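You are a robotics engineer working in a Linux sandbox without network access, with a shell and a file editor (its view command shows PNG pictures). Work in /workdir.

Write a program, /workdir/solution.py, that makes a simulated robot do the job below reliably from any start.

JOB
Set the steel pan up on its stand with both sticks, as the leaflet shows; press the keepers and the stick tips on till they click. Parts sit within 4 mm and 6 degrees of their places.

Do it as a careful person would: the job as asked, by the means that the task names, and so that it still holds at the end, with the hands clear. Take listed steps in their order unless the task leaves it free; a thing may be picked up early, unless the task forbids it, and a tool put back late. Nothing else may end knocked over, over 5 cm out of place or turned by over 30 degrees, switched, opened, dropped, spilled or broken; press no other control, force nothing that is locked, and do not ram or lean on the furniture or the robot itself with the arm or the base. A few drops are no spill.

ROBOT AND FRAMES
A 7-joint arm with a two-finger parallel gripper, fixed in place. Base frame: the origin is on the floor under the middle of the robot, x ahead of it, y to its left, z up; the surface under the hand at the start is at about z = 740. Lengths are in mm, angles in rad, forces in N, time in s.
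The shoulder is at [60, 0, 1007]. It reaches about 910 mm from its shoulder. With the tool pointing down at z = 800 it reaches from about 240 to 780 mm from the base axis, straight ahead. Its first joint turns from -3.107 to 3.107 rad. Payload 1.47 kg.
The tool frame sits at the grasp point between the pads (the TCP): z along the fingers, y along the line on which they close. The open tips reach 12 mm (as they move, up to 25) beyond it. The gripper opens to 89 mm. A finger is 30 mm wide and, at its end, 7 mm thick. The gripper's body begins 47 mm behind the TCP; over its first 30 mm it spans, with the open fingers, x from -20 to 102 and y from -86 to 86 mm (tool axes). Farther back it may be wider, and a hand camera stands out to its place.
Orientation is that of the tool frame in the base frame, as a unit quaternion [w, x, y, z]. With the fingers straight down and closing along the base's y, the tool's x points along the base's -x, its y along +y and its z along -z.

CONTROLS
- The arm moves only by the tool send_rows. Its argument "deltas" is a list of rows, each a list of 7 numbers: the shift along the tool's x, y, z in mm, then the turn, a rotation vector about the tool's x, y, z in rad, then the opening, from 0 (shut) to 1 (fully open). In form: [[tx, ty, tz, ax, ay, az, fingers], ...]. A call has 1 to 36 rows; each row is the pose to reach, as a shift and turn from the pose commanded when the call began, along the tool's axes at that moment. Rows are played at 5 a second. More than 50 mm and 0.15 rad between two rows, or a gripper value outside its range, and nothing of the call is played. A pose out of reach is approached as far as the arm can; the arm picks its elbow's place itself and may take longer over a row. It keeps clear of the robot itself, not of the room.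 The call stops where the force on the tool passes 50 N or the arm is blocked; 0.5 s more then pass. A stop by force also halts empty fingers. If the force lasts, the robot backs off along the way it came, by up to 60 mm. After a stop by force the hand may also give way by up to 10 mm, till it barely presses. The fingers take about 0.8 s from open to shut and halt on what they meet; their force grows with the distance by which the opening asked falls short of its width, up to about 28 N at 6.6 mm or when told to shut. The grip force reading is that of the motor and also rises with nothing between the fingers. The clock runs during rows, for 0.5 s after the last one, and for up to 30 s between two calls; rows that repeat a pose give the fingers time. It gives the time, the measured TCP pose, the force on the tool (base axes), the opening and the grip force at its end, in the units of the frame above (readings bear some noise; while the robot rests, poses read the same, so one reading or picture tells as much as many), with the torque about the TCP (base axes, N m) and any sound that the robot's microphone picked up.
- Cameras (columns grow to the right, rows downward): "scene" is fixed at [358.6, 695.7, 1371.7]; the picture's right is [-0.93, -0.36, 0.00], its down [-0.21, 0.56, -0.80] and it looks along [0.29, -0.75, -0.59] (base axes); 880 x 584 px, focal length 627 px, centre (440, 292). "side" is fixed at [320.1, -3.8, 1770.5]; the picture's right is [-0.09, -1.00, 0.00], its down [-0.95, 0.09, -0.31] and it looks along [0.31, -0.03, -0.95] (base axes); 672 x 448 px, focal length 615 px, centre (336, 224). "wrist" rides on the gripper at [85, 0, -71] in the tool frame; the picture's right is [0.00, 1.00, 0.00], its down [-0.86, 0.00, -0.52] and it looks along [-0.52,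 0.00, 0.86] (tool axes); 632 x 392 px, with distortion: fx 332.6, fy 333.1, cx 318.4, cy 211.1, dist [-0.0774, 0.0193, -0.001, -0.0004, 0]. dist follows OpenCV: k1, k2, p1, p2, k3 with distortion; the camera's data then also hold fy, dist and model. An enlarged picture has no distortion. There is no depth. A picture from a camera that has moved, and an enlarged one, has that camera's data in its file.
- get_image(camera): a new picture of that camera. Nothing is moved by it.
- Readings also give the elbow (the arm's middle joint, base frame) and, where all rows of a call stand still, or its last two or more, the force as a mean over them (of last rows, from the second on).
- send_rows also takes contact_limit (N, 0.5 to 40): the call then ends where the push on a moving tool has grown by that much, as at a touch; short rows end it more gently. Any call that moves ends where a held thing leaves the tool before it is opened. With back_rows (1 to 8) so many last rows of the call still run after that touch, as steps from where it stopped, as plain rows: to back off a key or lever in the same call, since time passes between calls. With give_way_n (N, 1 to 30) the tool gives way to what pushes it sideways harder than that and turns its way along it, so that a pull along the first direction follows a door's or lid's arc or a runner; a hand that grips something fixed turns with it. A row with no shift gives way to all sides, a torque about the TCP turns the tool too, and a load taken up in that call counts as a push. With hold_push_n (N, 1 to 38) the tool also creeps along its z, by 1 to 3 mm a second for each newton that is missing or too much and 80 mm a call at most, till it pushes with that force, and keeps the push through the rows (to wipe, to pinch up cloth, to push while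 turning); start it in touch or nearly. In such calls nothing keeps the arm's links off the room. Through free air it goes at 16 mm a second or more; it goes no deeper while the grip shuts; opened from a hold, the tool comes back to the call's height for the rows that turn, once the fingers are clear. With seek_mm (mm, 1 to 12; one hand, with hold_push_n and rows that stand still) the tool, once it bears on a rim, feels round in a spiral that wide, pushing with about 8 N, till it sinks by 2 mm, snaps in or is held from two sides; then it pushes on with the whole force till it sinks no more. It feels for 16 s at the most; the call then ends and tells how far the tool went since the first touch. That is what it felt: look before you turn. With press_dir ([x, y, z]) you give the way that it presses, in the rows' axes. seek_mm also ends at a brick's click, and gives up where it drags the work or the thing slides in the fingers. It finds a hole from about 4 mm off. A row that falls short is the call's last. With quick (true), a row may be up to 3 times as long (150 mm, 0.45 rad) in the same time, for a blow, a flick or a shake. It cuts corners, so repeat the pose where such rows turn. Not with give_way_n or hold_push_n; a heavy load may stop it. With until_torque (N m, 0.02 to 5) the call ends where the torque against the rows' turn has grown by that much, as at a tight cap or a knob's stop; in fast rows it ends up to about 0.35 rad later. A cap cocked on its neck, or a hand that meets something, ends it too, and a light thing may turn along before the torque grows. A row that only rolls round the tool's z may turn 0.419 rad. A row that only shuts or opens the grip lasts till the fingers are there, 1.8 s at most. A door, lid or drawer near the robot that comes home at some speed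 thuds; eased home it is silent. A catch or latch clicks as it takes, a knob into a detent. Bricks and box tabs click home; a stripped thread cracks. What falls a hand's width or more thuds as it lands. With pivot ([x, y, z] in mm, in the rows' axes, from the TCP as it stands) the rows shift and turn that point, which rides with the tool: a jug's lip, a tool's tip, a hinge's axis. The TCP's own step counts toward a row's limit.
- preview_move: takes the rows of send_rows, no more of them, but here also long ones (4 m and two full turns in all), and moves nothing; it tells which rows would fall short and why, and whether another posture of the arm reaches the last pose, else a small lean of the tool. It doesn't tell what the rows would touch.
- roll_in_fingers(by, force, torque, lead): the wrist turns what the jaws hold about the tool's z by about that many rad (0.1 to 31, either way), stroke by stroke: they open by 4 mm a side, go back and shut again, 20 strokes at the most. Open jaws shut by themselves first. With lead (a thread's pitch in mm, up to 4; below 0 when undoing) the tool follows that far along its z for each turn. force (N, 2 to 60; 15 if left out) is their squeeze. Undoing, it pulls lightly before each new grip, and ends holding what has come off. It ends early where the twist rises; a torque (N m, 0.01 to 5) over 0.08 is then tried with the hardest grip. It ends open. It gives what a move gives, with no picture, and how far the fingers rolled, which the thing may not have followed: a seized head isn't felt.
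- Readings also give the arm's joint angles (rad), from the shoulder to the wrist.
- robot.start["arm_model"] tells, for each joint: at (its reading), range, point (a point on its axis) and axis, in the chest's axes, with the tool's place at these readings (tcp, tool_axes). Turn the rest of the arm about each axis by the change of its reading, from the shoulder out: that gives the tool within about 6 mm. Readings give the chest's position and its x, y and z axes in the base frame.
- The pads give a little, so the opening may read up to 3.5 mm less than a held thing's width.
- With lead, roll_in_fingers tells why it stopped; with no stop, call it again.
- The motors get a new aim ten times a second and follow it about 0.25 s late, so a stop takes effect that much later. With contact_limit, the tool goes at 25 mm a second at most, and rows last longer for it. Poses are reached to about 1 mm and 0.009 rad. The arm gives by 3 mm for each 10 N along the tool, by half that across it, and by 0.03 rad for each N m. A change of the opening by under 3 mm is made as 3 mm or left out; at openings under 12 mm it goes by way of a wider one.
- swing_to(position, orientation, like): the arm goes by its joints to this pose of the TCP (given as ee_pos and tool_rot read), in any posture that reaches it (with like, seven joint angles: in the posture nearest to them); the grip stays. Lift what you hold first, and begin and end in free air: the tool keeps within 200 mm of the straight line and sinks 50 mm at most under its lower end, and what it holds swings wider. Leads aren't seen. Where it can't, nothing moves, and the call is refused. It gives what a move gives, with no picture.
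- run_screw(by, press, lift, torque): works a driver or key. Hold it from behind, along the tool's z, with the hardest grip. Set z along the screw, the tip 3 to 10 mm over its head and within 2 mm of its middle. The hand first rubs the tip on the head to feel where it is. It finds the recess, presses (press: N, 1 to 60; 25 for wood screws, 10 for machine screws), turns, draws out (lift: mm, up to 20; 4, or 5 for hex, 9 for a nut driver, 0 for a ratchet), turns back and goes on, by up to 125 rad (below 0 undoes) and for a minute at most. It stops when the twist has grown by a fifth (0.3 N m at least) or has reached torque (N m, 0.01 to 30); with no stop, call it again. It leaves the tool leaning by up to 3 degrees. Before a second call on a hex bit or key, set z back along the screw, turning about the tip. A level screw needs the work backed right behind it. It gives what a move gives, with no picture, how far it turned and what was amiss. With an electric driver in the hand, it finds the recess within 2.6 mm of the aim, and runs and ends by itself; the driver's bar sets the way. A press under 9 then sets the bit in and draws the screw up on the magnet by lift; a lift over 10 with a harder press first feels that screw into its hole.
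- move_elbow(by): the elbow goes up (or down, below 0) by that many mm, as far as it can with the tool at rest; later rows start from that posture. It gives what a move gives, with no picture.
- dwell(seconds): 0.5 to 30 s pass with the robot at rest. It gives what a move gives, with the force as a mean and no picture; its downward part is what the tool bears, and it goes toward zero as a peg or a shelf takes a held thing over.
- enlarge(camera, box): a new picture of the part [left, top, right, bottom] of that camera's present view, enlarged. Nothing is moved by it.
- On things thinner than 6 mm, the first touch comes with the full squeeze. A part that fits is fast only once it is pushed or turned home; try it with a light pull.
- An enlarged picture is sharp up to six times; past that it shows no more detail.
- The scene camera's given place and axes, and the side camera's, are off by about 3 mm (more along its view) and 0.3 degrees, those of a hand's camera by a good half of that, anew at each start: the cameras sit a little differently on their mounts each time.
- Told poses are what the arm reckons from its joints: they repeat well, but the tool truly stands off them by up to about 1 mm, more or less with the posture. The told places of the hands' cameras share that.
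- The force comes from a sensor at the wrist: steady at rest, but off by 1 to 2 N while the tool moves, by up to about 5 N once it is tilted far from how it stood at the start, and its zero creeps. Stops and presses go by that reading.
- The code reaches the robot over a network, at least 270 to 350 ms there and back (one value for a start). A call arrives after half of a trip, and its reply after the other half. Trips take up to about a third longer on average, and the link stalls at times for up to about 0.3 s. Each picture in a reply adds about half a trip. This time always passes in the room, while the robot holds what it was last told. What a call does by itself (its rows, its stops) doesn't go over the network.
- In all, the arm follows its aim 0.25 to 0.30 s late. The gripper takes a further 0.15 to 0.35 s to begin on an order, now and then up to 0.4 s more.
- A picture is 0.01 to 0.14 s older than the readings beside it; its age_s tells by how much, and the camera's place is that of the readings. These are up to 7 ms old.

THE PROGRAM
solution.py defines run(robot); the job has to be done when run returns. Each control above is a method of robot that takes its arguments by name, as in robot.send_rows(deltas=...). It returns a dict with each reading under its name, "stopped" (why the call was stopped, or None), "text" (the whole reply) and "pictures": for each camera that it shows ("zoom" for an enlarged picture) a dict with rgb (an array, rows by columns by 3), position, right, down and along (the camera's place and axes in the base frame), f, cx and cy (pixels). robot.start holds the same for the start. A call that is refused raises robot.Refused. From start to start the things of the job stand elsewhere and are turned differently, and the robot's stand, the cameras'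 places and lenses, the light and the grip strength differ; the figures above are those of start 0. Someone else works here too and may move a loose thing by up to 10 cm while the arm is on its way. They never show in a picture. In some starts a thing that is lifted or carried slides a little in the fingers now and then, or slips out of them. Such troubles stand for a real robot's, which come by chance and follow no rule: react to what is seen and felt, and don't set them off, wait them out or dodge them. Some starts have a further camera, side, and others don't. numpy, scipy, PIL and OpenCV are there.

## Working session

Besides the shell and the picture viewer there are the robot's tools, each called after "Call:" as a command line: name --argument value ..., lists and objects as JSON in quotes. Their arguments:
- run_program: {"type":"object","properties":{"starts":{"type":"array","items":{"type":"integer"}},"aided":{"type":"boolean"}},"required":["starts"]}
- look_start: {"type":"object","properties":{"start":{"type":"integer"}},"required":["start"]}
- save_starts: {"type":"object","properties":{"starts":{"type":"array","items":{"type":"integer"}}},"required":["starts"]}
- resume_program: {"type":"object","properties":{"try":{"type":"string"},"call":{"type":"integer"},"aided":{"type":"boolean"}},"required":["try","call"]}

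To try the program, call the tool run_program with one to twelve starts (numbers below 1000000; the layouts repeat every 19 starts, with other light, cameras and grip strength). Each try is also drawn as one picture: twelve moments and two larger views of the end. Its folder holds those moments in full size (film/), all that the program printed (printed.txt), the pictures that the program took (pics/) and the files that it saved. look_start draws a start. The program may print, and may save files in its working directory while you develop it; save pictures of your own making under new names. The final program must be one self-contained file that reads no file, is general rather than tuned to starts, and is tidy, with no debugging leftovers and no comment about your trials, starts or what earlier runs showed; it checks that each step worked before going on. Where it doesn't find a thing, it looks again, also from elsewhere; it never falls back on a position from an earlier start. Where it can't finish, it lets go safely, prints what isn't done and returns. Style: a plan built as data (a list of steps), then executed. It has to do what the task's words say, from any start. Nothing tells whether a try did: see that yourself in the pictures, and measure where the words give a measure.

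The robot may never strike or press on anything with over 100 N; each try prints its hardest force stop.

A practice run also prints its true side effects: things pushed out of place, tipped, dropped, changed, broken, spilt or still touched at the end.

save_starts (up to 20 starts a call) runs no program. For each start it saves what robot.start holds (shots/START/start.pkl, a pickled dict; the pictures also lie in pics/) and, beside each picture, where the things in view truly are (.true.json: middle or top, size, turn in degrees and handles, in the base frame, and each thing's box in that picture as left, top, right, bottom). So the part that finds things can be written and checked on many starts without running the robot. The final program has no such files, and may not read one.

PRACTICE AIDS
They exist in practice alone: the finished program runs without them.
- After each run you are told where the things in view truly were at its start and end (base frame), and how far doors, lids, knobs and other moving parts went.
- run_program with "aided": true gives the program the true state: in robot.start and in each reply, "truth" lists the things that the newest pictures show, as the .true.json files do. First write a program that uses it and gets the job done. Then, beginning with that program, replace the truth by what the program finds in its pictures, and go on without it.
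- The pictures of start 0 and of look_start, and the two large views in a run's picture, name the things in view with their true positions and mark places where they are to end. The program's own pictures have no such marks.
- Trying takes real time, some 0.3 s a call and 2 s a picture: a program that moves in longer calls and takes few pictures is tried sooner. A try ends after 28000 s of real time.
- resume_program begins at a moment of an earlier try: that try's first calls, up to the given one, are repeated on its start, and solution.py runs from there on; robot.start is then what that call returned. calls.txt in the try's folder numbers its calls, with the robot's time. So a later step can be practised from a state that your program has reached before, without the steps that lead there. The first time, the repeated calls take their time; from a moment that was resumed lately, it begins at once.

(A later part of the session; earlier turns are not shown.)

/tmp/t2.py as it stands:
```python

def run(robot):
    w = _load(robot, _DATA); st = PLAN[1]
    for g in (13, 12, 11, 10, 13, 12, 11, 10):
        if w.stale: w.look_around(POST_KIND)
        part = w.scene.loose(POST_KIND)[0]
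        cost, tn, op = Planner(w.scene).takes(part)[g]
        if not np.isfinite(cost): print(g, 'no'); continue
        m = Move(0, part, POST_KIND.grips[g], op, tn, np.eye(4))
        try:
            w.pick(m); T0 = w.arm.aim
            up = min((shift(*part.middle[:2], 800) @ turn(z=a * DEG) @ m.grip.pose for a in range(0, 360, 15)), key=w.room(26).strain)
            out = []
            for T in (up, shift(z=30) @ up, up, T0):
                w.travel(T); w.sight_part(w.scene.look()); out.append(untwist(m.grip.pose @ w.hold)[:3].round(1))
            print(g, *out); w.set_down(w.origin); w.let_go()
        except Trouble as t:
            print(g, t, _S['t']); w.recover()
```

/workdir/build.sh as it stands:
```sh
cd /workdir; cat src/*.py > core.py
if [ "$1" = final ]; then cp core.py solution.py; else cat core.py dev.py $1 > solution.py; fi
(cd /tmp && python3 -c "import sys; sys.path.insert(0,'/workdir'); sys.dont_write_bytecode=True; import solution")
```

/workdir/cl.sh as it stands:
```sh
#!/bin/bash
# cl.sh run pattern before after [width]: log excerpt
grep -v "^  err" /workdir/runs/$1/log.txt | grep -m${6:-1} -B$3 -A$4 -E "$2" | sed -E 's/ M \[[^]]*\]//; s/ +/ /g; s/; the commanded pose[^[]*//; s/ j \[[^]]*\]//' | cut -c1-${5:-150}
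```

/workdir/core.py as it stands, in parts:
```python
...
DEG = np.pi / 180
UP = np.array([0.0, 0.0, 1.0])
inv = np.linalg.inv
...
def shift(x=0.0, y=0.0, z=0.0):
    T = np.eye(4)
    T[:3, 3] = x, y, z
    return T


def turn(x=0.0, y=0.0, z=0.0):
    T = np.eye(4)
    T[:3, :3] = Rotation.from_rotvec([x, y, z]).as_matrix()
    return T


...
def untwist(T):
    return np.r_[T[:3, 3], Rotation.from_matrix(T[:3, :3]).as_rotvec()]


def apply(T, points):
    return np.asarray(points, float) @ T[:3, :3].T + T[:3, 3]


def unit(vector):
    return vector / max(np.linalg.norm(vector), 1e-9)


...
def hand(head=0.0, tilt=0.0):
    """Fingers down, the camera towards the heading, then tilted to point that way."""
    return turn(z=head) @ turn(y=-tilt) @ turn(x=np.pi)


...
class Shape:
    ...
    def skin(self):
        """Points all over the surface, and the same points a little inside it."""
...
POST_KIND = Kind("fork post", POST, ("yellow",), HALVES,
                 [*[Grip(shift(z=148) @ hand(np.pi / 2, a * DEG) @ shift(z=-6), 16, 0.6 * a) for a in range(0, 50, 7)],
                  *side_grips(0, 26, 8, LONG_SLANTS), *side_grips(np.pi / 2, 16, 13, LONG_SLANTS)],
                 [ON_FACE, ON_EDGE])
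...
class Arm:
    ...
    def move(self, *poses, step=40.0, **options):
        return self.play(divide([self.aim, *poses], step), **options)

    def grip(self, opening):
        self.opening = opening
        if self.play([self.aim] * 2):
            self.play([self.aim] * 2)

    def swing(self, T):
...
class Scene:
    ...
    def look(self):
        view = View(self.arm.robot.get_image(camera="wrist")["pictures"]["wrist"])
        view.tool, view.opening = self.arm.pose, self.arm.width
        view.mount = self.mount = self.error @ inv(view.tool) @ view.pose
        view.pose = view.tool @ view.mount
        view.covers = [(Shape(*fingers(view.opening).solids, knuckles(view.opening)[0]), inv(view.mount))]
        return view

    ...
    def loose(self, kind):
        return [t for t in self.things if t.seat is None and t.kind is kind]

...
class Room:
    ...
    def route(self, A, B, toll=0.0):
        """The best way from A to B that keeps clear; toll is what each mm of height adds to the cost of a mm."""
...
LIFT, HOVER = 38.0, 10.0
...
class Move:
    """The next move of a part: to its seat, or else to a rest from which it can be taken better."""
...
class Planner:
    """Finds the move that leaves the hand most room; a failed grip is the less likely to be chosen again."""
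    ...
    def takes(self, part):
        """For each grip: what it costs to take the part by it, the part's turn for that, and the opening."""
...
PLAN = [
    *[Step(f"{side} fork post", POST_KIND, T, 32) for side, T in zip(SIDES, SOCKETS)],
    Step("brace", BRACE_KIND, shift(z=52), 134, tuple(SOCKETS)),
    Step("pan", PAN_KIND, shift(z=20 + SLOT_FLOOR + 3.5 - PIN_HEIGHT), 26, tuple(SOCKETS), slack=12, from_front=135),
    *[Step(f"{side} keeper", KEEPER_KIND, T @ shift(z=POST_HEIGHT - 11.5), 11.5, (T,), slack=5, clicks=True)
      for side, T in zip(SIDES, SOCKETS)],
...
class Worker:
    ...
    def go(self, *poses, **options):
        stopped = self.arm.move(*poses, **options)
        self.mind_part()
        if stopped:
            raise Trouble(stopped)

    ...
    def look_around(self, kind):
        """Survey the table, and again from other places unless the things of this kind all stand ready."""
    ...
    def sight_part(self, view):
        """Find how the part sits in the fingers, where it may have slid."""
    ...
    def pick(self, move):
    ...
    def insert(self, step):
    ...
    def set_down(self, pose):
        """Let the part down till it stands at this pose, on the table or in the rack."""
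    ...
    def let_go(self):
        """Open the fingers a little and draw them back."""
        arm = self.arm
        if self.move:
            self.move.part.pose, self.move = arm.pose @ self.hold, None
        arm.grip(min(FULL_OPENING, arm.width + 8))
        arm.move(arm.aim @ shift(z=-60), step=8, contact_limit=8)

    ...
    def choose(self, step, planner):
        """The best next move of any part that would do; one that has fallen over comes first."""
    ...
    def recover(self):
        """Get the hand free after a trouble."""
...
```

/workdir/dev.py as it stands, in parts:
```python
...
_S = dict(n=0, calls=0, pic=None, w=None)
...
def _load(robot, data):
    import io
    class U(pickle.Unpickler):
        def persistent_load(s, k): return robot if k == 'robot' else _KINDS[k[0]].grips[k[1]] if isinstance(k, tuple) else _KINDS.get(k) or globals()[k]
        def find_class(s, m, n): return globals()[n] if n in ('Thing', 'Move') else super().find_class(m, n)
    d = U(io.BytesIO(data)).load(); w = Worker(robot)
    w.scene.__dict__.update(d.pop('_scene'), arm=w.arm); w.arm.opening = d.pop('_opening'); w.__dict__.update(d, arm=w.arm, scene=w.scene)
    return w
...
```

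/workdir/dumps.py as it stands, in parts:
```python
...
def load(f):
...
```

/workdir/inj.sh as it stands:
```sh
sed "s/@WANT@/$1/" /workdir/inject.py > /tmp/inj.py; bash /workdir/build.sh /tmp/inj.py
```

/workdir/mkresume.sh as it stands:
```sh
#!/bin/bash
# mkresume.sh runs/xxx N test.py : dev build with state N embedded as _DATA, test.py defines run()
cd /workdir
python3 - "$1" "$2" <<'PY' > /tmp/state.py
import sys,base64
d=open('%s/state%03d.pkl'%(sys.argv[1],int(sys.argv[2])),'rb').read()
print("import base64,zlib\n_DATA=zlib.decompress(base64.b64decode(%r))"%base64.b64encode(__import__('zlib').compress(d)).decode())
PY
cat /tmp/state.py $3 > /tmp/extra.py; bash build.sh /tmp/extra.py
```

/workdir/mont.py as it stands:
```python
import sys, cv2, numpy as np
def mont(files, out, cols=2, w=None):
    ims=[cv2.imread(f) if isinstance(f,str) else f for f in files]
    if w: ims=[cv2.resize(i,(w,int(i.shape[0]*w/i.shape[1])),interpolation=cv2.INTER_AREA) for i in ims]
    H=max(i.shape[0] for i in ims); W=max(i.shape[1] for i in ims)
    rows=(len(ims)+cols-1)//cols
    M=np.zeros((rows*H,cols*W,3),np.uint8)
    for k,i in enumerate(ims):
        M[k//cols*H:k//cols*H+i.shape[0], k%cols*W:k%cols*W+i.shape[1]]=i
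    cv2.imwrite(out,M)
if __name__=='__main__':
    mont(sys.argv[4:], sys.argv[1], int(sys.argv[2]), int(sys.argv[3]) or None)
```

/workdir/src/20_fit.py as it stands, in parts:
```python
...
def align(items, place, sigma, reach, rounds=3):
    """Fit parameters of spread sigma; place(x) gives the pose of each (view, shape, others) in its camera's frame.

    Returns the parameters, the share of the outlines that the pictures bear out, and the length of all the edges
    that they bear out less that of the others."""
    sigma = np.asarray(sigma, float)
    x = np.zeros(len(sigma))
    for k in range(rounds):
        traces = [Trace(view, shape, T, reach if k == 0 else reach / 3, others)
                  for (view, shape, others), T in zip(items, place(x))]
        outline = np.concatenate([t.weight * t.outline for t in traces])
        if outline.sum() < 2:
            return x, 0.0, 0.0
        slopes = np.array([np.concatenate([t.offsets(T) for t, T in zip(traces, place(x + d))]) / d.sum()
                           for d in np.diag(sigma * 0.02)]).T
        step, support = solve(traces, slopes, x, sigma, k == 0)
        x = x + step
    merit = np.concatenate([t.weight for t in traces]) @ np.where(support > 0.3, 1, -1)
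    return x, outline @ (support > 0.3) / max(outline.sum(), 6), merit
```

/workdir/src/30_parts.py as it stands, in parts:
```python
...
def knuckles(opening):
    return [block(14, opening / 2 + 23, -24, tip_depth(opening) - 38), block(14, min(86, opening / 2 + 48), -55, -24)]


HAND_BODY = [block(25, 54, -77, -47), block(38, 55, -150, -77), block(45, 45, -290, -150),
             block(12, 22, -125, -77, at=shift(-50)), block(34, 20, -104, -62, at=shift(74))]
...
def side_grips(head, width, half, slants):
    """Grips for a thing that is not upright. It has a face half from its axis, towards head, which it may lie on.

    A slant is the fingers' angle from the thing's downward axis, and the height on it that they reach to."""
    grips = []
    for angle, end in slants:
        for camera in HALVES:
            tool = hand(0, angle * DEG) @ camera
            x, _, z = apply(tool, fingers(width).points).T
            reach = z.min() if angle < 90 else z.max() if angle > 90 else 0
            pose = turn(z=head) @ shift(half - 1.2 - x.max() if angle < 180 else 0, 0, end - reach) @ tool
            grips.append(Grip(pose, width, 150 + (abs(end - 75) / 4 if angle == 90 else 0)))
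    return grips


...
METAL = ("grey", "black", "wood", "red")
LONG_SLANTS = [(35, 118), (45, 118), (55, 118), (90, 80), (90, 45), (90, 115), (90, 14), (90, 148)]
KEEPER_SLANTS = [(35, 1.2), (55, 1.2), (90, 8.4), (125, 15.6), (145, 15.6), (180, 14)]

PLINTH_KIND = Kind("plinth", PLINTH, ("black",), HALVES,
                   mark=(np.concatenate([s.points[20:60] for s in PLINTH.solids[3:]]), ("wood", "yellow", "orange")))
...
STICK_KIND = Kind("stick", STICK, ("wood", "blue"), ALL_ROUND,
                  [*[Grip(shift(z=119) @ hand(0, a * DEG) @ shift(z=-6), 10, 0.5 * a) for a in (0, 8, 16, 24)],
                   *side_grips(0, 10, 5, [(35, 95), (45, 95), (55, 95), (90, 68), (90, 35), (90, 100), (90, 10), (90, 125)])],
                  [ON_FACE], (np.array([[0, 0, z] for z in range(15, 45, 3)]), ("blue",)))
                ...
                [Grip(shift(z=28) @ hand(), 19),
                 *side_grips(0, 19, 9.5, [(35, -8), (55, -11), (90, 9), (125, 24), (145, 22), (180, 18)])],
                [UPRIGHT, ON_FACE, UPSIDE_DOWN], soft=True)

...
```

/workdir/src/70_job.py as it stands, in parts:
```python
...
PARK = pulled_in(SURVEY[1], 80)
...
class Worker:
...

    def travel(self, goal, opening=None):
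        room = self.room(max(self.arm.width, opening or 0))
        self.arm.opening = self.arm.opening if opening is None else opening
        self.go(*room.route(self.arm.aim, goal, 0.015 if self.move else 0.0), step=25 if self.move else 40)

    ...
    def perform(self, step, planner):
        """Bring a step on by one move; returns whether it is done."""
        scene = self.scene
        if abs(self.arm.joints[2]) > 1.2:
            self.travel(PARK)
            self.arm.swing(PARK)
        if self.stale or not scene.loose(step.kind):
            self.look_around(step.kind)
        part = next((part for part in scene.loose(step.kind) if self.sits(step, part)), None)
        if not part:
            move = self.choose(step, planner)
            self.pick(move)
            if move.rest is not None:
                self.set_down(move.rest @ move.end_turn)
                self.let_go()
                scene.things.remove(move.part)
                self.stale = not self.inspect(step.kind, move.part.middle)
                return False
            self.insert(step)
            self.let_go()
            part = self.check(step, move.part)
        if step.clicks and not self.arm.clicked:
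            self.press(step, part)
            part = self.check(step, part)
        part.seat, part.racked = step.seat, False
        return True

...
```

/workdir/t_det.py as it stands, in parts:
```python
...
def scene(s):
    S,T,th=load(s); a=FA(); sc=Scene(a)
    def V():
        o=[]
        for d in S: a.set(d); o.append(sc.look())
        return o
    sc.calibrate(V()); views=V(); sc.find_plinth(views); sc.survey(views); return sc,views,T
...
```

Call:
resume_program --try "024_start2" --call 144 --aided true

```text
start 2: the program ran to its end; ended at 620 s after 115 calls; force stops 0; side effects: none; picture: runs/027_start2/film.png
truly, at the start (base frame, mm): steel pan plinth middle [569.0, -32.0, 766.0], turned -83.0 degrees; yellow fork post middle [733.0, 338.0, 835.0], turned -93.0 degrees; pan stick middle [727.0, 213.0, 819.0], turned -93.0 degrees; yellow fork post middle [730.0, 278.0, 835.0], turned -93.0 degrees; pan stick middle [724.0, 159.0, 819.0], turned -93.0 degrees; green brace middle [717.0, -22.0, 746.0], turned -85.0 degrees; steel pan middle [625.0, -338.0, 791.0], turned 13.0 degrees; black keeper middle [542.0, 314.0, 748.0], turned -57.0 degrees; orange stick tip middle [640.0, 251.0, 750.0], turned -69.0 degrees; black keeper middle [655.0, 350.0, 748.0], turned -75.0 degrees; orange stick tip middle [531.0, 189.0, 750.0], turned -76.0 degrees
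truly, at the end (base frame, mm): steel pan plinth middle [569.0, -32.0, 766.0], turned -83.0 degrees; yellow fork post middle [416.0, 401.0, 748.0], turned 180.0 degrees; pan stick middle [727.0, 213.0, 819.0], turned -93.0 degrees; yellow fork post middle [581.0, -144.0, 843.0], turned -83.0 degrees; pan stick middle [729.0, 158.0, 820.0], turned -104.0 degrees; green brace middle [717.0, -22.0, 746.0], turned -85.0 degrees; steel pan middle [625.0, -338.0, 791.0], turned 13.0 degrees; black keeper middle [542.0, 314.0, 748.0], turned -57.0 degrees; orange stick tip middle [640.0, 251.0, 750.0], turned -69.0 degrees; black keeper middle [655.0, 350.0, 748.0], turned -75.0 degrees; orange stick tip middle [531.0, 189.0, 750.0], turned -76.0 degrees
13 the pose is out of reach 438.7
12 the pose is out of reach 478.8
11 no
10 no
13 the fork post is not where it was 515.7
12 the pose is out of reach 590.8
11 no
10 no
```

```bash
cd /workdir && grep -B2 "out of reach" runs/027_start2/log.txt | grep -v "^  err" | sed -E 's/ M \[[^]]*\]//; s/ F \[[^]]*\]//; s/ +/ /g; s/out of reach, approached as far as the arm can//; s/\(1 is at the shoulder\)//g' | cut -c1-330 | head -12; grep " NO " runs/027_start2/log.txt; python3 - <<'EOF'
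import pickle,glob
d=pickle.load(open(glob.glob('/workdir/shots/*/start.pkl')[0],'rb')); print(d['arm_model']['range'])
EOF
```

```text
 mv 369s [515.5, 383.8, 854.9] w 52.0 0.1 j [ 0.6 -0.2 0.5 2. 0.6] [': row 5 (row 5: the arm is stretched; short by 6.0 mm and 0.0 rad)']
--
 see [13] fork post OK [ 0.1 1.8 -0.5] [ 0. -0. 0.] sup 0.56 col 0.97 at [332.4 401.2 747.2]
 mv 439s [466.8, 366.2, 826.0] w 44.0 0.1 j [ 3.1 -1.6 -0.9 1.8 -2. ] [': row 1 (row 1: joint 1 at its end ; short by 10.0 mm and 0.0 rad)']
 TROUBLE in pick the pose is out of reach
--
 mv 440s [466.5, 366.2, 825.8] w 52.0 0.1 j [ 3.1 -1.6 -0.9 1.8 -2. ] 
 mv 442s [467.7, 365.6, 827.0] w 52.0 0.1 j [ 3.1 -1.6 -0.9 1.9 -2. ] [': row 1 (row 1: joint 1 at its end ; short by 6.0 mm and 0.0 rad)']
--
 see [22] fork post OK [-0.3 1.1 -1.2] [-0.1 0. 0. ] sup 0.91 col 0.15 at [331.4 400.8 747. ]
 mv 479s [465.7, 366.5, 824.8] w 44.0 0.0 j [ 3.1 -1.6 -0.9 1.9 1.2] [': row 1 (row 1: joint 1 at its end ; short by 10.0 mm and 0.0 rad)']
 TROUBLE in pick the pose is out of reach
  see [31] fork post NO [-0.1  1.8 -0.3] [ 0.1 -0.   0. ] sup 0.54 col -1.00 at [332.2 399.6 746.4]
[[-3.05433, 3.05433], [-2.02458, 2.05949], [-3.05433, 3.05433], [-0.05236, 3.15905], [-3.05433, 3.05433], [-1.65806, 3.10669], [-3.05433, 3.05433]]
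```

```bash
cd /workdir && python3 - <<'EOF'
p='src/70_job.py'; s=open(p).read()
s=s.replace('''        if abs(self.arm.joints[2]) > 1.2:
            self.travel(PARK)
            self.arm.swing(PARK)
''','')
s=s.replace('''    def travel(self, goal, opening=None):
        room = self.room(max(self.arm.width, opening or 0))
''','''    def unwind(self, room):
        """Bring the arm back to its usual posture, high over the table."""
        arm = self.arm
        if arm.move(*room.route(arm.aim, PARK)):
            arm.move(shift(z=max(0, PARK[2, 3] - arm.aim[2, 3])) @ arm.aim)
        if arm.pose[2, 3] > PARK[2, 3] - 80:
            arm.swing(PARK)

    def travel(self, goal, opening=None):
        room = self.room(max(self.arm.width, opening or 0))
        if abs(self.arm.joints[2]) > 1.2 and not self.move:
            self.unwind(room)
''')
open(p,'w').write(s)
EOF
python3 mont.py /tmp/a.png 2 800 runs/027_start2/o031.jpg runs/027_start2/o013.jpg; bash mkresume.sh runs/024_start2 107 /tmp/t2.py
```

```text
(no output)
```

View /tmp/a.png

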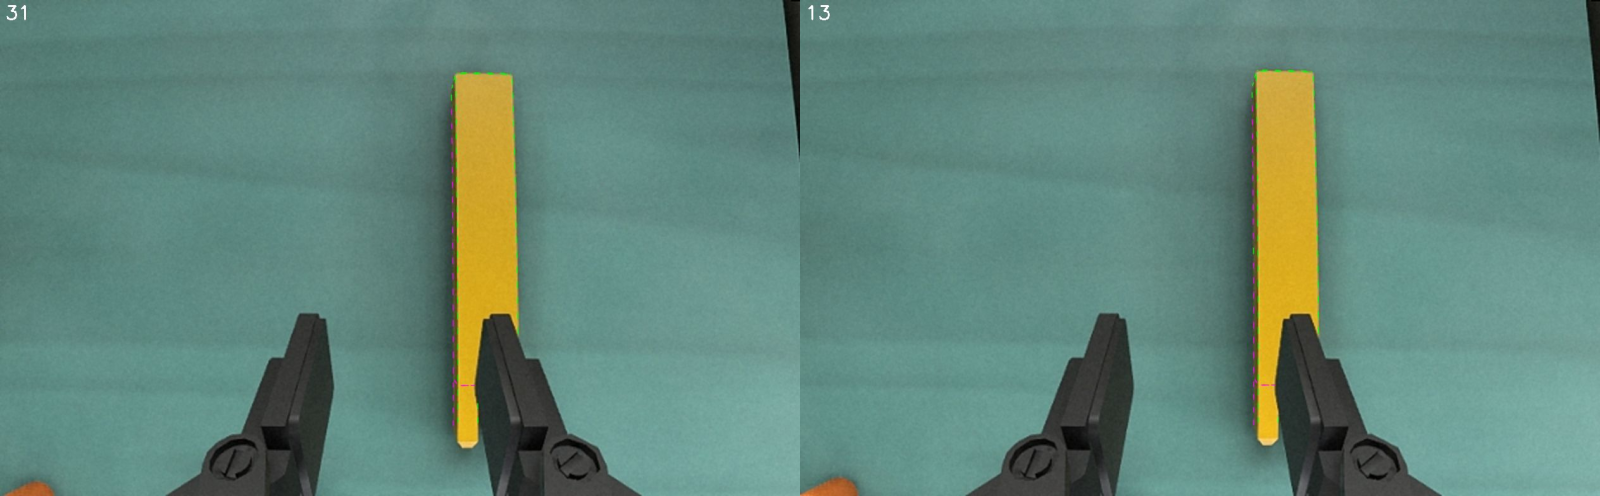

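Call:
resume_program --try "024_start2" --call 144 --aided true

```text
start 2: the program ran to its end; ended at 617 s after 94 calls; force stops 0; side effects: none; picture: runs/028_start2/film.png
truly, at the start (base frame, mm): steel pan plinth middle [569.0, -32.0, 766.0], turned -83.0 degrees; yellow fork post middle [733.0, 338.0, 835.0], turned -93.0 degrees; pan stick middle [727.0, 213.0, 819.0], turned -93.0 degrees; yellow fork post middle [730.0, 278.0, 835.0], turned -93.0 degrees; pan stick middle [724.0, 159.0, 819.0], turned -93.0 degrees; green brace middle [717.0, -22.0, 746.0], turned -85.0 degrees; steel pan middle [625.0, -338.0, 791.0], turned 13.0 degrees; black keeper middle [542.0, 314.0, 748.0], turned -57.0 degrees; orange stick tip middle [640.0, 251.0, 750.0], turned -69.0 degrees; black keeper middle [655.0, 350.0, 748.0], turned -75.0 degrees; orange stick tip middle [531.0, 189.0, 750.0], turned -76.0 degrees
truly, at the end (base frame, mm): steel pan plinth middle [569.0, -32.0, 766.0], turned -83.0 degrees; yellow fork post middle [417.0, 396.0, 748.0], turned -172.0 degrees; pan stick middle [727.0, 213.0, 819.0], turned -93.0 degrees; yellow fork post middle [581.0, -144.0, 843.0], turned -83.0 degrees; pan stick middle [729.0, 158.0, 820.0], turned -104.0 degrees; green brace middle [717.0, -22.0, 746.0], turned -85.0 degrees; steel pan middle [625.0, -338.0, 791.0], turned 13.0 degrees; black keeper middle [542.0, 314.0, 748.0], turned -57.0 degrees; orange stick tip middle [640.0, 251.0, 750.0], turned -69.0 degrees; black keeper middle [655.0, 350.0, 748.0], turned -75.0 degrees; orange stick tip middle [531.0, 189.0, 750.0], turned -76.0 degrees
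13 the fork post is not where it was 461.9
12 the fork post has left the fingers 554.9
11 no
10 no
13 no
12 no
11 no
10 no
```

```bash
cd /workdir && python3 - <<'EOF'
p='src/20_fit.py'; s=open(p).read()
s=s.replace('''    merit = np.concatenate([t.weight for t in traces]) @ np.where(support > 0.3, 1, -1)
    return x, outline @ (support > 0.3) / max(outline.sum(), 6), merit''','''    edges, seen = np.concatenate([t.weight for t in traces]), support > 0.3
    return x, max(w @ seen / max(w.sum(), 6) for w in (outline, edges)), edges @ (2 * seen - 1)''')
s=s.replace("the share of the outlines that the pictures bear out, and the length of all the edges\n    that they bear out less that of the others.","the share of the edges that the pictures bear out, and the length of these less that\n    of the others.")
open(p,'w').write(s)
EOF
./cl.sh 028_start2 "left the tool" 24 1 170
```

```text
 IDENT [17, 18, 19, 20] fork post near [441. 393. 759.] -> (array([416. , 399.9, 748. ]), 'up', array([-1., 0., 0.]), 'z axis', array([ 1. , -0.01, 0. ])) 2.2s 0.95/231 0
 route [[431, 362, 973], [380, 330, 1050]] gap 30
 mv 516s [379.6, 330.2, 1049.4] F [-0.6, 0.1, 0.3] w 88.8 0.0 
 route [[640, 200, 1050]] gap 30
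 mv 519s [640.0, 198.8, 1049.9] F [-0.9, 0.1, 0.2] w 88.8 0.1 
 route [[400, 0, 1050]] gap 30
 mv 522s [399.4, -0.1, 1049.8] F [-0.5, -0.4, 0.8] w 88.8 0.1 
 route [[640, -200, 1050]] gap 30
 mv 526s [640.0, -200.5, 1049.6] F [-0.5, -0.2, 0.5] w 88.8 0.0 
 route [[490, 0, 1080]] gap 30
 mv 529s [489.7, 0.7, 1079.9] F [-0.4, -0.2, 0.7] w 88.8 0.1 
 mv 532s [490.1, -0.2, 1079.8] F [-0.5, -0.1, 0.4] w 88.8 0.1 
 route [[435, -165, 1065], [380, -330, 1050]] gap 30
 mv 535s [380.4, -330.3, 1051.5] F [-0.5, 0.1, 0.9] w 88.8 0.0 
PICK cpu 20
 route [[422, 17, 940], [464, 364, 829]] gap 30
 mv 543s [465.2, 364.0, 828.3] F [0.0, -0.2, 0.5] w 44.5 0.1 
 see [26] fork post OK [-0. 1.2 -0.9] [-0.1 0. -0. ] sup 0.89 col 0.14 at [332. 400.7 747.4]
 mv 545s [492.1, 399.3, 792.0] F [-0.6, 0.0, 0.9] w 44.0 0.0 
 see [27] fork post OK [0. 0. 0.1] [-0. -0. 0.] sup 0.92 col 0.16 at [332. 400.7 747.4]
 mv 549s [477.0, 400.4, 769.4] F [-0.5, -0.1, 0.5] w 44.0 0.0 
 mv 551s [476.8, 400.6, 769.0] F [-0.5, 0.4, 1.2] w 25.9 27.7 
 mv 553s [477.0, 400.3, 807.0] F [-0.5, 0.0, -0.1] w 25.9 28.1 
 route [[460, 419, 853], [435, 420, 893], [416, 403, 924], [415, 379, 944]] gap 29
 mv 555s [461.3, 416.6, 847.6] F [-1.2, 0.2, 1.0] w 0.0 18.6 stopped in row 5: the held thing left the tool
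STATE 68 recover
```

```bash
cd /workdir && grep -E "STATE" runs/028_start2/log.txt | tr '\n' ';'; cat > /tmp/t2.py <<'EOF'

def run(robot):
    w = _load(robot, _DATA); w.arm.swing(PARK) if w.arm.pose[2,3] > 1000 else (w.travel(PARK), w.arm.swing(PARK))
    for rep in range(5):
        if w.stale: w.look_around(POST_KIND)
        part = w.scene.loose(POST_KIND)[0]
        tk = Planner(w.scene).takes(part); g = min((8, 9, 10, 11, 12, 13), key=lambda g: tk[g][0]); cost, tn, op = tk[g]
        if not np.isfinite(cost): print(g, 'no'); break
        m = Move(0, part, POST_KIND.grips[g], op, tn, np.eye(4)); out = []
        try:
            w.pick(m); T0 = w.arm.aim; P = part.pose; ax = unit(np.cross(P[:3, 2], UP)); c = apply(shift(z=LIFT) @ P, [0, 0, 0])
            for a in ((0, 0, 0, 10, 20, 30, 40, 50, 60, 70, 0) if rep < 2 else (70, 0, 70, 0, 70, 0)):
                w.go(shift(*c) @ turn(*ax * a * DEG) @ shift(*-c) @ T0, step=25); w.sight_part(w.scene.look()); d = untwist(w.hold @ m.grip.pose)
                out.append('%d:%.1f,%.1f,%.1f' % (a, d[0], d[2], d[4] / DEG))
            print(g, *out); w.set_down(w.origin); w.let_go()
        except Trouble as t:
            print(g, *out, t, _S['t']); w.recover()
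EOF
bash mkresume.sh runs/024_start2 107 /tmp/t2.py
```

```text
STATE 32 recover;STATE 68 recover;
```

Call:
resume_program --try "024_start2" --call 144 --aided true

```text
start 2: the program ran to its end; ended at 800 s after 206 calls; force stops 0; side effects: none; picture: runs/029_start2/film.png
truly, at the start (base frame, mm): steel pan plinth middle [569.0, -32.0, 766.0], turned -83.0 degrees; yellow fork post middle [733.0, 338.0, 835.0], turned -93.0 degrees; pan stick middle [727.0, 213.0, 819.0], turned -93.0 degrees; yellow fork post middle [730.0, 278.0, 835.0], turned -93.0 degrees; pan stick middle [724.0, 159.0, 819.0], turned -93.0 degrees; green brace middle [717.0, -22.0, 746.0], turned -85.0 degrees; steel pan middle [625.0, -338.0, 791.0], turned 13.0 degrees; black keeper middle [542.0, 314.0, 748.0], turned -57.0 degrees; orange stick tip middle [640.0, 251.0, 750.0], turned -69.0 degrees; black keeper middle [655.0, 350.0, 748.0], turned -75.0 degrees; orange stick tip middle [531.0, 189.0, 750.0], turned -76.0 degrees
truly, at the end (base frame, mm): steel pan plinth middle [569.0, -32.0, 766.0], turned -83.0 degrees; yellow fork post middle [411.0, 408.0, 748.0], turned 170.0 degrees; pan stick middle [727.0, 213.0, 819.0], turned -93.0 degrees; yellow fork post middle [581.0, -144.0, 843.0], turned -83.0 degrees; pan stick middle [729.0, 158.0, 820.0], turned -104.0 degrees; green brace middle [717.0, -22.0, 746.0], turned -85.0 degrees; steel pan middle [625.0, -338.0, 791.0], turned 13.0 degrees; black keeper middle [542.0, 314.0, 748.0], turned -57.0 degrees; orange stick tip middle [640.0, 251.0, 750.0], turned -69.0 degrees; black keeper middle [655.0, 350.0, 748.0], turned -75.0 degrees; orange stick tip middle [531.0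, 189.0, 750.0], turned -76.0 degrees; post holder middle [729.0, 248.0, 758.0], turned -93.0 degrees
12 0:-0.4,1.3,-0.1 0:-0.4,1.2,-0.1 0:-0.4,1.3,-0.1 10:0.1,1.1,-0.3 20:-0.7,1.3,-0.2 30:-0.5,1.3,-0.1 40:-0.0,1.1,-0.3 50:-0.2,0.7,-0.3 60:-0.4,1.2,-0.2 70:-0.3,1.1,-0.2 0:0.1,1.7,-0.2
12 0:-0.2,-0.0,-0.0 0:-0.3,0.1,-0.0 0:-0.1,-0.0,-0.0 10:-0.1,0.0,-0.0 20:0.3,0.2,-0.1 30:-0.8,-0.6,0.1 40:-0.6,-0.7,0.0 50:0.2,-0.2,-0.0 60:0.6,0.7,-0.1 70:-0.1,0.1,-0.1 0:-0.3,-0.1,0.0
12 70:-0.3,0.3,-0.3 0:-1.0,0.5,-0.2 70:-1.2,0.3,-0.4 0:-1.1,0.9,-0.2 70:-1.1,0.8,-0.3 the fork post has left the fingers 593.5
12 the fork post has left the fingers 677.4
12 70:0.3,-0.3,-0.1 0:-0.5,-0.2,0.2 70:0.1,0.1,0.0 0:0.0,-0.2,0.2 70:-0.2,0.1,0.2 0:-0.0,0.4,0.2
```

```bash
cd /workdir && python3 - <<'EOF'
p='src/30_parts.py'; s=open(p).read()
s=s.replace('''    A slant is the fingers' angle from the thing's downward axis, and the height on it that they reach to."""''','''    A slant is the fingers' angle from the thing's downward axis, the height on it that they reach to, and a cost."""''')
s=s.replace("for angle, end in slants:","for angle, end, cost in slants:").replace("150 + (abs(end - 75) / 4 if angle == 90 else 0)","150 + cost")
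a=s.index('LONG_SLANTS ='); b=s.index('PLINTH_KIND =')
s=s[:a]+'''POST_SLANTS = [(35, 85, 60), (45, 62, 0), (55, 62, 0), (45, 100, 120),
               (90, 76, 0), (90, 45, 30), (90, 110, 30), (90, 14, 80), (90, 148, 80)]
STICK_SLANTS = [(35, 55, 10), (45, 55, 0), (55, 55, 0), (45, 90, 80),
                (90, 68, 0), (90, 35, 20), (90, 100, 20), (90, 10, 50), (90, 125, 50)]
KEEPER_SLANTS = [(35, 1.2, 0), (55, 1.2, 0), (90, 8.4, 0), (125, 15.6, 0), (145, 15.6, 0), (180, 14, 0)]
TIP_SLANTS = [(35, -8, 0), (55, -11, 0), (90, 9, 0), (125, 24, 0), (145, 22, 0), (180, 18, 0)]

'''+s[b:]
s=s.replace("LONG_SLANTS","POST_SLANTS")
import re
s=re.sub(r"side_grips\(0, 10, 5, \[.*\]\)\]","side_grips(0, 10, 5, STICK_SLANTS)]",s)
s=s.replace(""",
                 *side_grips(0, 19, 9.5, [(35, -8), (55, -11), (90, 9), (125, 24), (145, 22), (180, 18)])]""",", *side_grips(0, 19, 9.5, TIP_SLANTS)]")
open(p,'w').write(s)
EOF
bash build.sh; cat > /tmp/b.py <<'EOF'
import sys; sys.path.insert(0,'/workdir')
from dumps import *
for k in (POST_KIND, STICK_KIND):
    out=[]
    for g,grip in enumerate(k.grips):
        pts=apply(inv(grip.pose),k.shape.skin[0]); best=99
        for s in (*knuckles(grip.width),*HAND_BODY):
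            l=apply(inv(s.at),pts); b=np.abs(l-(s.low+s.high)/2)-(s.high-s.low)/2
            best=min(best,(np.linalg.norm(np.maximum(b,0),axis=1)+np.minimum(b.max(1),0)).min())
        out.append('%d:%.0f'%(g,best))
    print(k.name,*out)
EOF
python3 /tmp/b.py; sed -i 's/if rep < 2 else (70, 0, 70, 0, 70, 0)/if rep < 0 else (70, 0) * 5/; s/(8, 9, 10, 11, 12, 13)/(10, 11, 12, 13, 28, 29, 30, 31)/; s/range(5)/range(4)/; s/print(g, \*out)/print(g, out[-1])/; s/print(g, \*out, t/print(g, len(out), out[-1:], t/' /tmp/t2.py; bash mkresume.sh runs/024_start2 107 /tmp/t2.py
```

```text
fork post 0:1 1:0 2:-0 3:-0 4:-1 5:-1 6:-1 7:-1 8:8 9:8 10:13 11:13 12:16 13:16 14:12 15:12 16:23 17:23 18:23 19:23 20:23 21:23 22:23 23:23 24:23 25:23 26:-2 27:-2 28:4 29:4 30:7 31:7 32:3 33:3 34:13 35:13 36:13 37:13 38:13 39:13 40:13 41:13 42:13 43:13
stick 0:3 1:3 2:3 3:3 4:14 5:14 6:19 7:19 8:23 9:23 10:19 11:19 12:29 13:29 14:29 15:29 16:29 17:29 18:29 19:29 20:29 21:29
```

Call:
resume_program --try "024_start2" --call 144 --aided true

```text
start 2: the program ran to its end; ended at 784 s after 179 calls; force stops 0; side effects: none; picture: runs/030_start2/film.png
truly, at the start (base frame, mm): steel pan plinth middle [569.0, -32.0, 766.0], turned -83.0 degrees; yellow fork post middle [733.0, 338.0, 835.0], turned -93.0 degrees; pan stick middle [727.0, 213.0, 819.0], turned -93.0 degrees; yellow fork post middle [730.0, 278.0, 835.0], turned -93.0 degrees; pan stick middle [724.0, 159.0, 819.0], turned -93.0 degrees; green brace middle [717.0, -22.0, 746.0], turned -85.0 degrees; steel pan middle [625.0, -338.0, 791.0], turned 13.0 degrees; black keeper middle [542.0, 314.0, 748.0], turned -57.0 degrees; orange stick tip middle [640.0, 251.0, 750.0], turned -69.0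 degrees; black keeper middle [655.0, 350.0, 748.0], turned -75.0 degrees; orange stick tip middle [531.0, 189.0, 750.0], turned -76.0 degrees
truly, at the end (base frame, mm): steel pan plinth middle [569.0, -32.0, 766.0], turned -83.0 degrees; yellow fork post middle [426.0, 405.0, 748.0], turned -180.0 degrees; pan stick middle [727.0, 213.0, 819.0], turned -93.0 degrees; yellow fork post middle [581.0, -144.0, 843.0], turned -83.0 degrees; pan stick middle [729.0, 158.0, 820.0], turned -104.0 degrees; green brace middle [717.0, -22.0, 746.0], turned -85.0 degrees; steel pan middle [625.0, -338.0, 791.0], turned 13.0 degrees; black keeper middle [542.0, 314.0, 748.0], turned -57.0 degrees; orange stick tip middle [640.0, 251.0, 750.0], turned -69.0 degrees; black keeper middle [655.0, 350.0, 748.0], turned -75.0 degrees; orange stick tip middle [531.0, 189.0, 750.0], turned -76.0 degrees; post holder middle [729.0, 248.0, 758.0], turned -93.0 degrees
12 4 ['0:0.0,-0.2,-0.0'] the fork post has left the fingers 489.0
12 0:-0.3,1.0,-0.1
12 8 ['0:0.1,0.2,0.3'] the fork post has left the fingers 663.6
12 3 ['70:-0.3,0.5,-0.1'] the fork post has left the fingers 779.2
```

```bash
cd /workdir && cat > /tmp/t3.py <<'EOF'

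def run(robot):
    w = _load(robot, _DATA); w.look_around(POST_KIND)
    m = w.choose(PLAN[0], Planner(w.scene)); w.pick(m); out = []
    T0 = shift(470, 350, 990) @ hand(0, 0); w.travel(T0)
    try:
        for a in (35, -35) * 15:
            w.go(T0 @ shift(z=100) @ turn(y=a * DEG) @ shift(z=-100), step=25); w.sight_part(w.scene.look()); d = untwist(w.hold @ m.grip.pose)
            out.append('%.0f,%.0f,%.0f' % (d[0], d[2], d[4] / DEG))
    except Trouble as t: print(t)
    print(*out)
EOF
bash mkresume.sh runs/022_start2 4 /tmp/t3.py
```

```text
(no output)
```

Call:
resume_program --try "022_start2" --call 4 --aided true

```text
start 2: the program ran to its end; ended at 48 s after 17 calls; force stops 0; side effects: pan post1 is still touched; picture: runs/031_start2/film.png
truly, at the start (base frame, mm): steel pan plinth middle [569.0, -32.0, 766.0], turned -83.0 degrees; yellow fork post middle [733.0, 338.0, 835.0], turned -93.0 degrees; pan stick middle [727.0, 213.0, 819.0], turned -93.0 degrees; yellow fork post middle [730.0, 278.0, 835.0], turned -93.0 degrees; pan stick middle [724.0, 159.0, 819.0], turned -93.0 degrees; green brace middle [717.0, -22.0, 746.0], turned -85.0 degrees; steel pan middle [625.0, -338.0, 791.0], turned 13.0 degrees; black keeper middle [542.0, 314.0, 748.0], turned -57.0 degrees; orange stick tip middle [640.0, 251.0, 750.0], turned -69.0 degrees; black keeper middle [655.0, 350.0, 748.0], turned -75.0 degrees; orange stick tip middle [531.0, 189.0, 750.0], turned -76.0 degrees
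truly, at the end (base frame, mm): steel pan plinth middle [569.0, -32.0, 766.0], turned -83.0 degrees; yellow fork post middle [733.0, 338.0, 835.0], turned -93.0 degrees; pan stick middle [727.0, 213.0, 819.0], turned -93.0 degrees; yellow fork post middle [472.0, 350.0, 920.0], turned -90.0 degrees; pan stick middle [724.0, 159.0, 819.0], turned -93.0 degrees; green brace middle [717.0, -22.0, 746.0], turned -85.0 degrees; steel pan middle [625.0, -338.0, 791.0], turned 13.0 degrees; black keeper middle [542.0, 314.0, 748.0], turned -57.0 degrees; orange stick tip middle [640.0, 251.0, 750.0], turned -69.0 degrees; black keeper middle [655.0, 350.0, 748.0], turned -75.0 degrees; orange stick tip middle [531.0, 189.0, 750.0], turned -76.0 degrees; post holder middle [729.0, 248.0, 758.0], turned -93.0 degrees
the pose is out of reach
-0,1,0
```

```bash
cd /workdir && sed -i 's/(35, -35) \* 15/(40, -10) * 18/' /tmp/t3.py; bash mkresume.sh runs/022_start2 4 /tmp/t3.py
```

```text
(no output)
```

Call:
resume_program --try "022_start2" --call 4 --aided true

```text
start 2: the program ran to its end; ended at 71 s after 31 calls; force stops 0; side effects: none; picture: runs/032_start2/film.png
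truly, at the start (base frame, mm): steel pan plinth middle [569.0, -32.0, 766.0], turned -83.0 degrees; yellow fork post middle [733.0, 338.0, 835.0], turned -93.0 degrees; pan stick middle [727.0, 213.0, 819.0], turned -93.0 degrees; yellow fork post middle [730.0, 278.0, 835.0], turned -93.0 degrees; pan stick middle [724.0, 159.0, 819.0], turned -93.0 degrees; green brace middle [717.0, -22.0, 746.0], turned -85.0 degrees; steel pan middle [625.0, -338.0, 791.0], turned 13.0 degrees; black keeper middle [542.0, 314.0, 748.0], turned -57.0 degrees; orange stick tip middle [640.0, 251.0, 750.0], turned -69.0 degrees; black keeper middle [655.0, 350.0, 748.0], turned -75.0 degrees; orange stick tip middle [531.0, 189.0, 750.0], turned -76.0 degrees
truly, at the end (base frame, mm): steel pan plinth middle [569.0, -32.0, 766.0], turned -83.0 degrees; yellow fork post middle [733.0, 338.0, 835.0], turned -93.0 degrees; pan stick middle [727.0, 213.0, 819.0], turned -93.0 degrees; yellow fork post middle [344.0, 376.0, 748.0], turned -2.0 degrees; pan stick middle [724.0, 159.0, 819.0], turned -93.0 degrees; green brace middle [717.0, -22.0, 746.0], turned -85.0 degrees; steel pan middle [625.0, -338.0, 791.0], turned 13.0 degrees; black keeper middle [542.0, 314.0, 748.0], turned -57.0 degrees; orange stick tip middle [640.0, 251.0, 750.0], turned -69.0 degrees; black keeper middle [655.0, 350.0, 748.0], turned -75.0 degrees; orange stick tip middle [531.0, 189.0, 750.0], turned -76.0 degrees; post holder middle [729.0, 248.0, 758.0], turned -93.0 degrees
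the fork post has left the fingers
-1,0,0 -1,-0,1 -0,0,0 -0,-0,0 -0,0,0 1,1,0 -0,-0,0 -0,-0,1
```

```bash
cd /workdir && bash inj.sh "keeper,stick"
```

```text
(no output)
```

Call:
run_program --starts '[3,4,5]' --aided true

```text
start 3: the program ran to its end; ended at 1118 s after 476 calls; force stops 0; side effects: none; picture: runs/033_start3/film.png
truly, at the start (base frame, mm): steel pan plinth middle [585.0, -26.0, 766.0], turned -98.0 degrees; yellow fork post middle [736.0, 380.0, 835.0], turned -97.0 degrees; pan stick middle [722.0, 256.0, 819.0], turned -97.0 degrees; yellow fork post middle [729.0, 321.0, 835.0], turned -97.0 degrees; pan stick middle [715.0, 202.0, 819.0], turned -97.0 degrees; green brace middle [745.0, -65.0, 746.0], turned -77.0 degrees; steel pan middle [653.0, -356.0, 791.0], turned -29.0 degrees; black keeper middle [632.0, 374.0, 748.0], turned -103.0 degrees; orange stick tip middle [590.0, 255.0, 750.0], turned -94.0 degrees; black keeper middle [538.0, 301.0, 748.0], turned -101.0 degrees; orange stick tip middle [519.0, 214.0, 750.0], turned -70.0 degrees
truly, at the end (base frame, mm): steel pan plinth middle [585.0, -26.0, 766.0], turned -98.0 degrees; yellow fork post middle [601.0, 85.0, 843.0], turned -98.0 degrees; pan stick middle [568.0, 126.0, 827.0], turned 93.0 degrees; yellow fork post middle [570.0, -137.0, 843.0], turned -98.0 degrees; pan stick middle [527.0, -167.0, 827.0], turned -98.0 degrees; green brace middle [586.0, -27.0, 798.0], turned 82.0 degrees; steel pan middle [585.0, -26.0, 869.0], turned 82.0 degrees; black keeper middle [601.0, 85.0, 923.0], turned -98.0 degrees; orange stick tip middle [568.0, 126.0, 889.0], turned -158.0 degrees; black keeper middle [570.0, -137.0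, 923.0], turned -98.0 degrees; orange stick tip middle [527.0, -167.0, 889.0], turned -78.0 degrees
(let go at [446. 242. 805.] )
right keeper: the keeper has left the fingers
right keeper: the plinth is not where it was
right keeper: the plinth is not where it was
(let go at [610. 178. 924.] )
left stick: the stick has left the fingers
left stick: the stick is not where it was
left stick: the stick is not where it was
left stick: the stick is not where it was
left stick: the stick is not where it was
left stick: the stick is not where it was
left stick: the fingers closed to 0.0 mm on the stick
left stick: the fingers closed to 0.0 mm on the stick
Done.

start 4: the program ran to its end; ended at 782 s after 317 calls; force stops 0; side effects: none; picture: runs/033_start4/film.png
truly, at the start (base frame, mm): steel pan plinth middle [581.0, -33.0, 766.0], turned -100.0 degrees; yellow fork post middle [776.0, 337.0, 835.0], turned -103.0 degrees; pan stick middle [746.0, 215.0, 819.0], turned -103.0 degrees; yellow fork post middle [762.0, 278.0, 835.0], turned -103.0 degrees; pan stick middle [734.0, 162.0, 819.0], turned -103.0 degrees; green brace middle [725.0, -39.0, 746.0], turned -98.0 degrees; steel pan middle [558.0, -340.0, 791.0], turned -9.0 degrees; black keeper middle [642.0, 362.0, 748.0], turned -93.0 degrees; orange stick tip middle [543.0, 192.0, 750.0], turned -75.0 degrees; black keeper middle [549.0, 258.0, 748.0], turned -103.0 degrees; orange stick tip middle [633.0, 177.0, 750.0], turned -91.0 degrees
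truly, at the end (base frame, mm): steel pan plinth middle [581.0, -33.0, 766.0], turned -100.0 degrees; yellow fork post middle [601.0, 78.0, 843.0], turned -100.0 degrees; pan stick middle [569.0, 120.0, 827.0], turned -162.0 degrees; yellow fork post middle [562.0, -143.0, 843.0], turned -100.0 degrees; pan stick middle [517.0, -172.0, 827.0], turned -100.0 degrees; green brace middle [581.0, -33.0, 798.0], turned -100.0 degrees; steel pan middle [582.0, -32.0, 869.0], turned 80.0 degrees; black keeper middle [562.0, -143.0, 923.0], turned 80.0 degrees; orange stick tip middle [569.0, 120.0, 890.0], turned -86.0 degrees; black keeper middle [601.0, 78.0, 923.0], turned -100.0 degrees; orange stick tip middle [517.0, -172.0, 890.0], turned -86.0 degrees
(let go at [482. 224. 805.] )
right keeper: the keeper has left the fingers
(let go at [581. 134. 928.] )
left stick: the stick has left the fingers
right stick tip: the fingers closed to 26.0 mm on the stick tip
Done.

start 5: the program ran to its end; ended at 661 s after 275 calls; force stops 0; side effects: none; picture: runs/033_start5/film.png
truly, at the start (base frame, mm): steel pan plinth middle [608.0, -30.0, 766.0], turned -84.0 degrees; yellow fork post middle [711.0, 364.0, 835.0], turned -88.0 degrees; pan stick middle [716.0, 239.0, 819.0], turned -88.0 degrees; yellow fork post middle [714.0, 304.0, 835.0], turned -88.0 degrees; pan stick middle [719.0, 184.0, 819.0], turned -88.0 degrees; green brace middle [731.0, -17.0, 746.0], turned -89.0 degrees; steel pan middle [640.0, -335.0, 791.0], turned 4.0 degrees; black keeper middle [535.0, 395.0, 748.0], turned -107.0 degrees; orange stick tip middle [523.0, 176.0, 750.0], turned -116.0 degrees; black keeper middle [499.0, 329.0, 748.0], turned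 -75.0 degrees; orange stick tip middle [499.0, 110.0, 750.0], turned -108.0 degrees; post holder middle [715.0, 274.0, 758.0], turned -88.0 degrees
truly, at the end (base frame, mm): steel pan plinth middle [608.0, -29.0, 766.0], turned -84.0 degrees; yellow fork post middle [597.0, 82.0, 843.0], turned -84.0 degrees; pan stick middle [555.0, 114.0, 827.0], turned -129.0 degrees; yellow fork post middle [620.0, -141.0, 843.0], turned -84.0 degrees; pan stick middle [586.0, -181.0, 827.0], turned 44.0 degrees; green brace middle [609.0, -30.0, 798.0], turned -84.0 degrees; steel pan middle [608.0, -28.0, 869.0], turned 96.0 degrees; black keeper middle [597.0, 82.0, 923.0], turned -85.0 degrees; orange stick tip middle [586.0, -181.0, 889.0], turned -104.0 degrees; black keeper middle [620.0, -141.0, 923.0], turned 96.0 degrees; orange stick tip middle [555.0, 114.0, 889.0], turned 48.0 degrees
(let go at [584. 145. 937.] )
left keeper: the keeper has left the fingers
(let go at [ 558. -170.  974.] )
right stick: the stick has left the fingers
Done.
```

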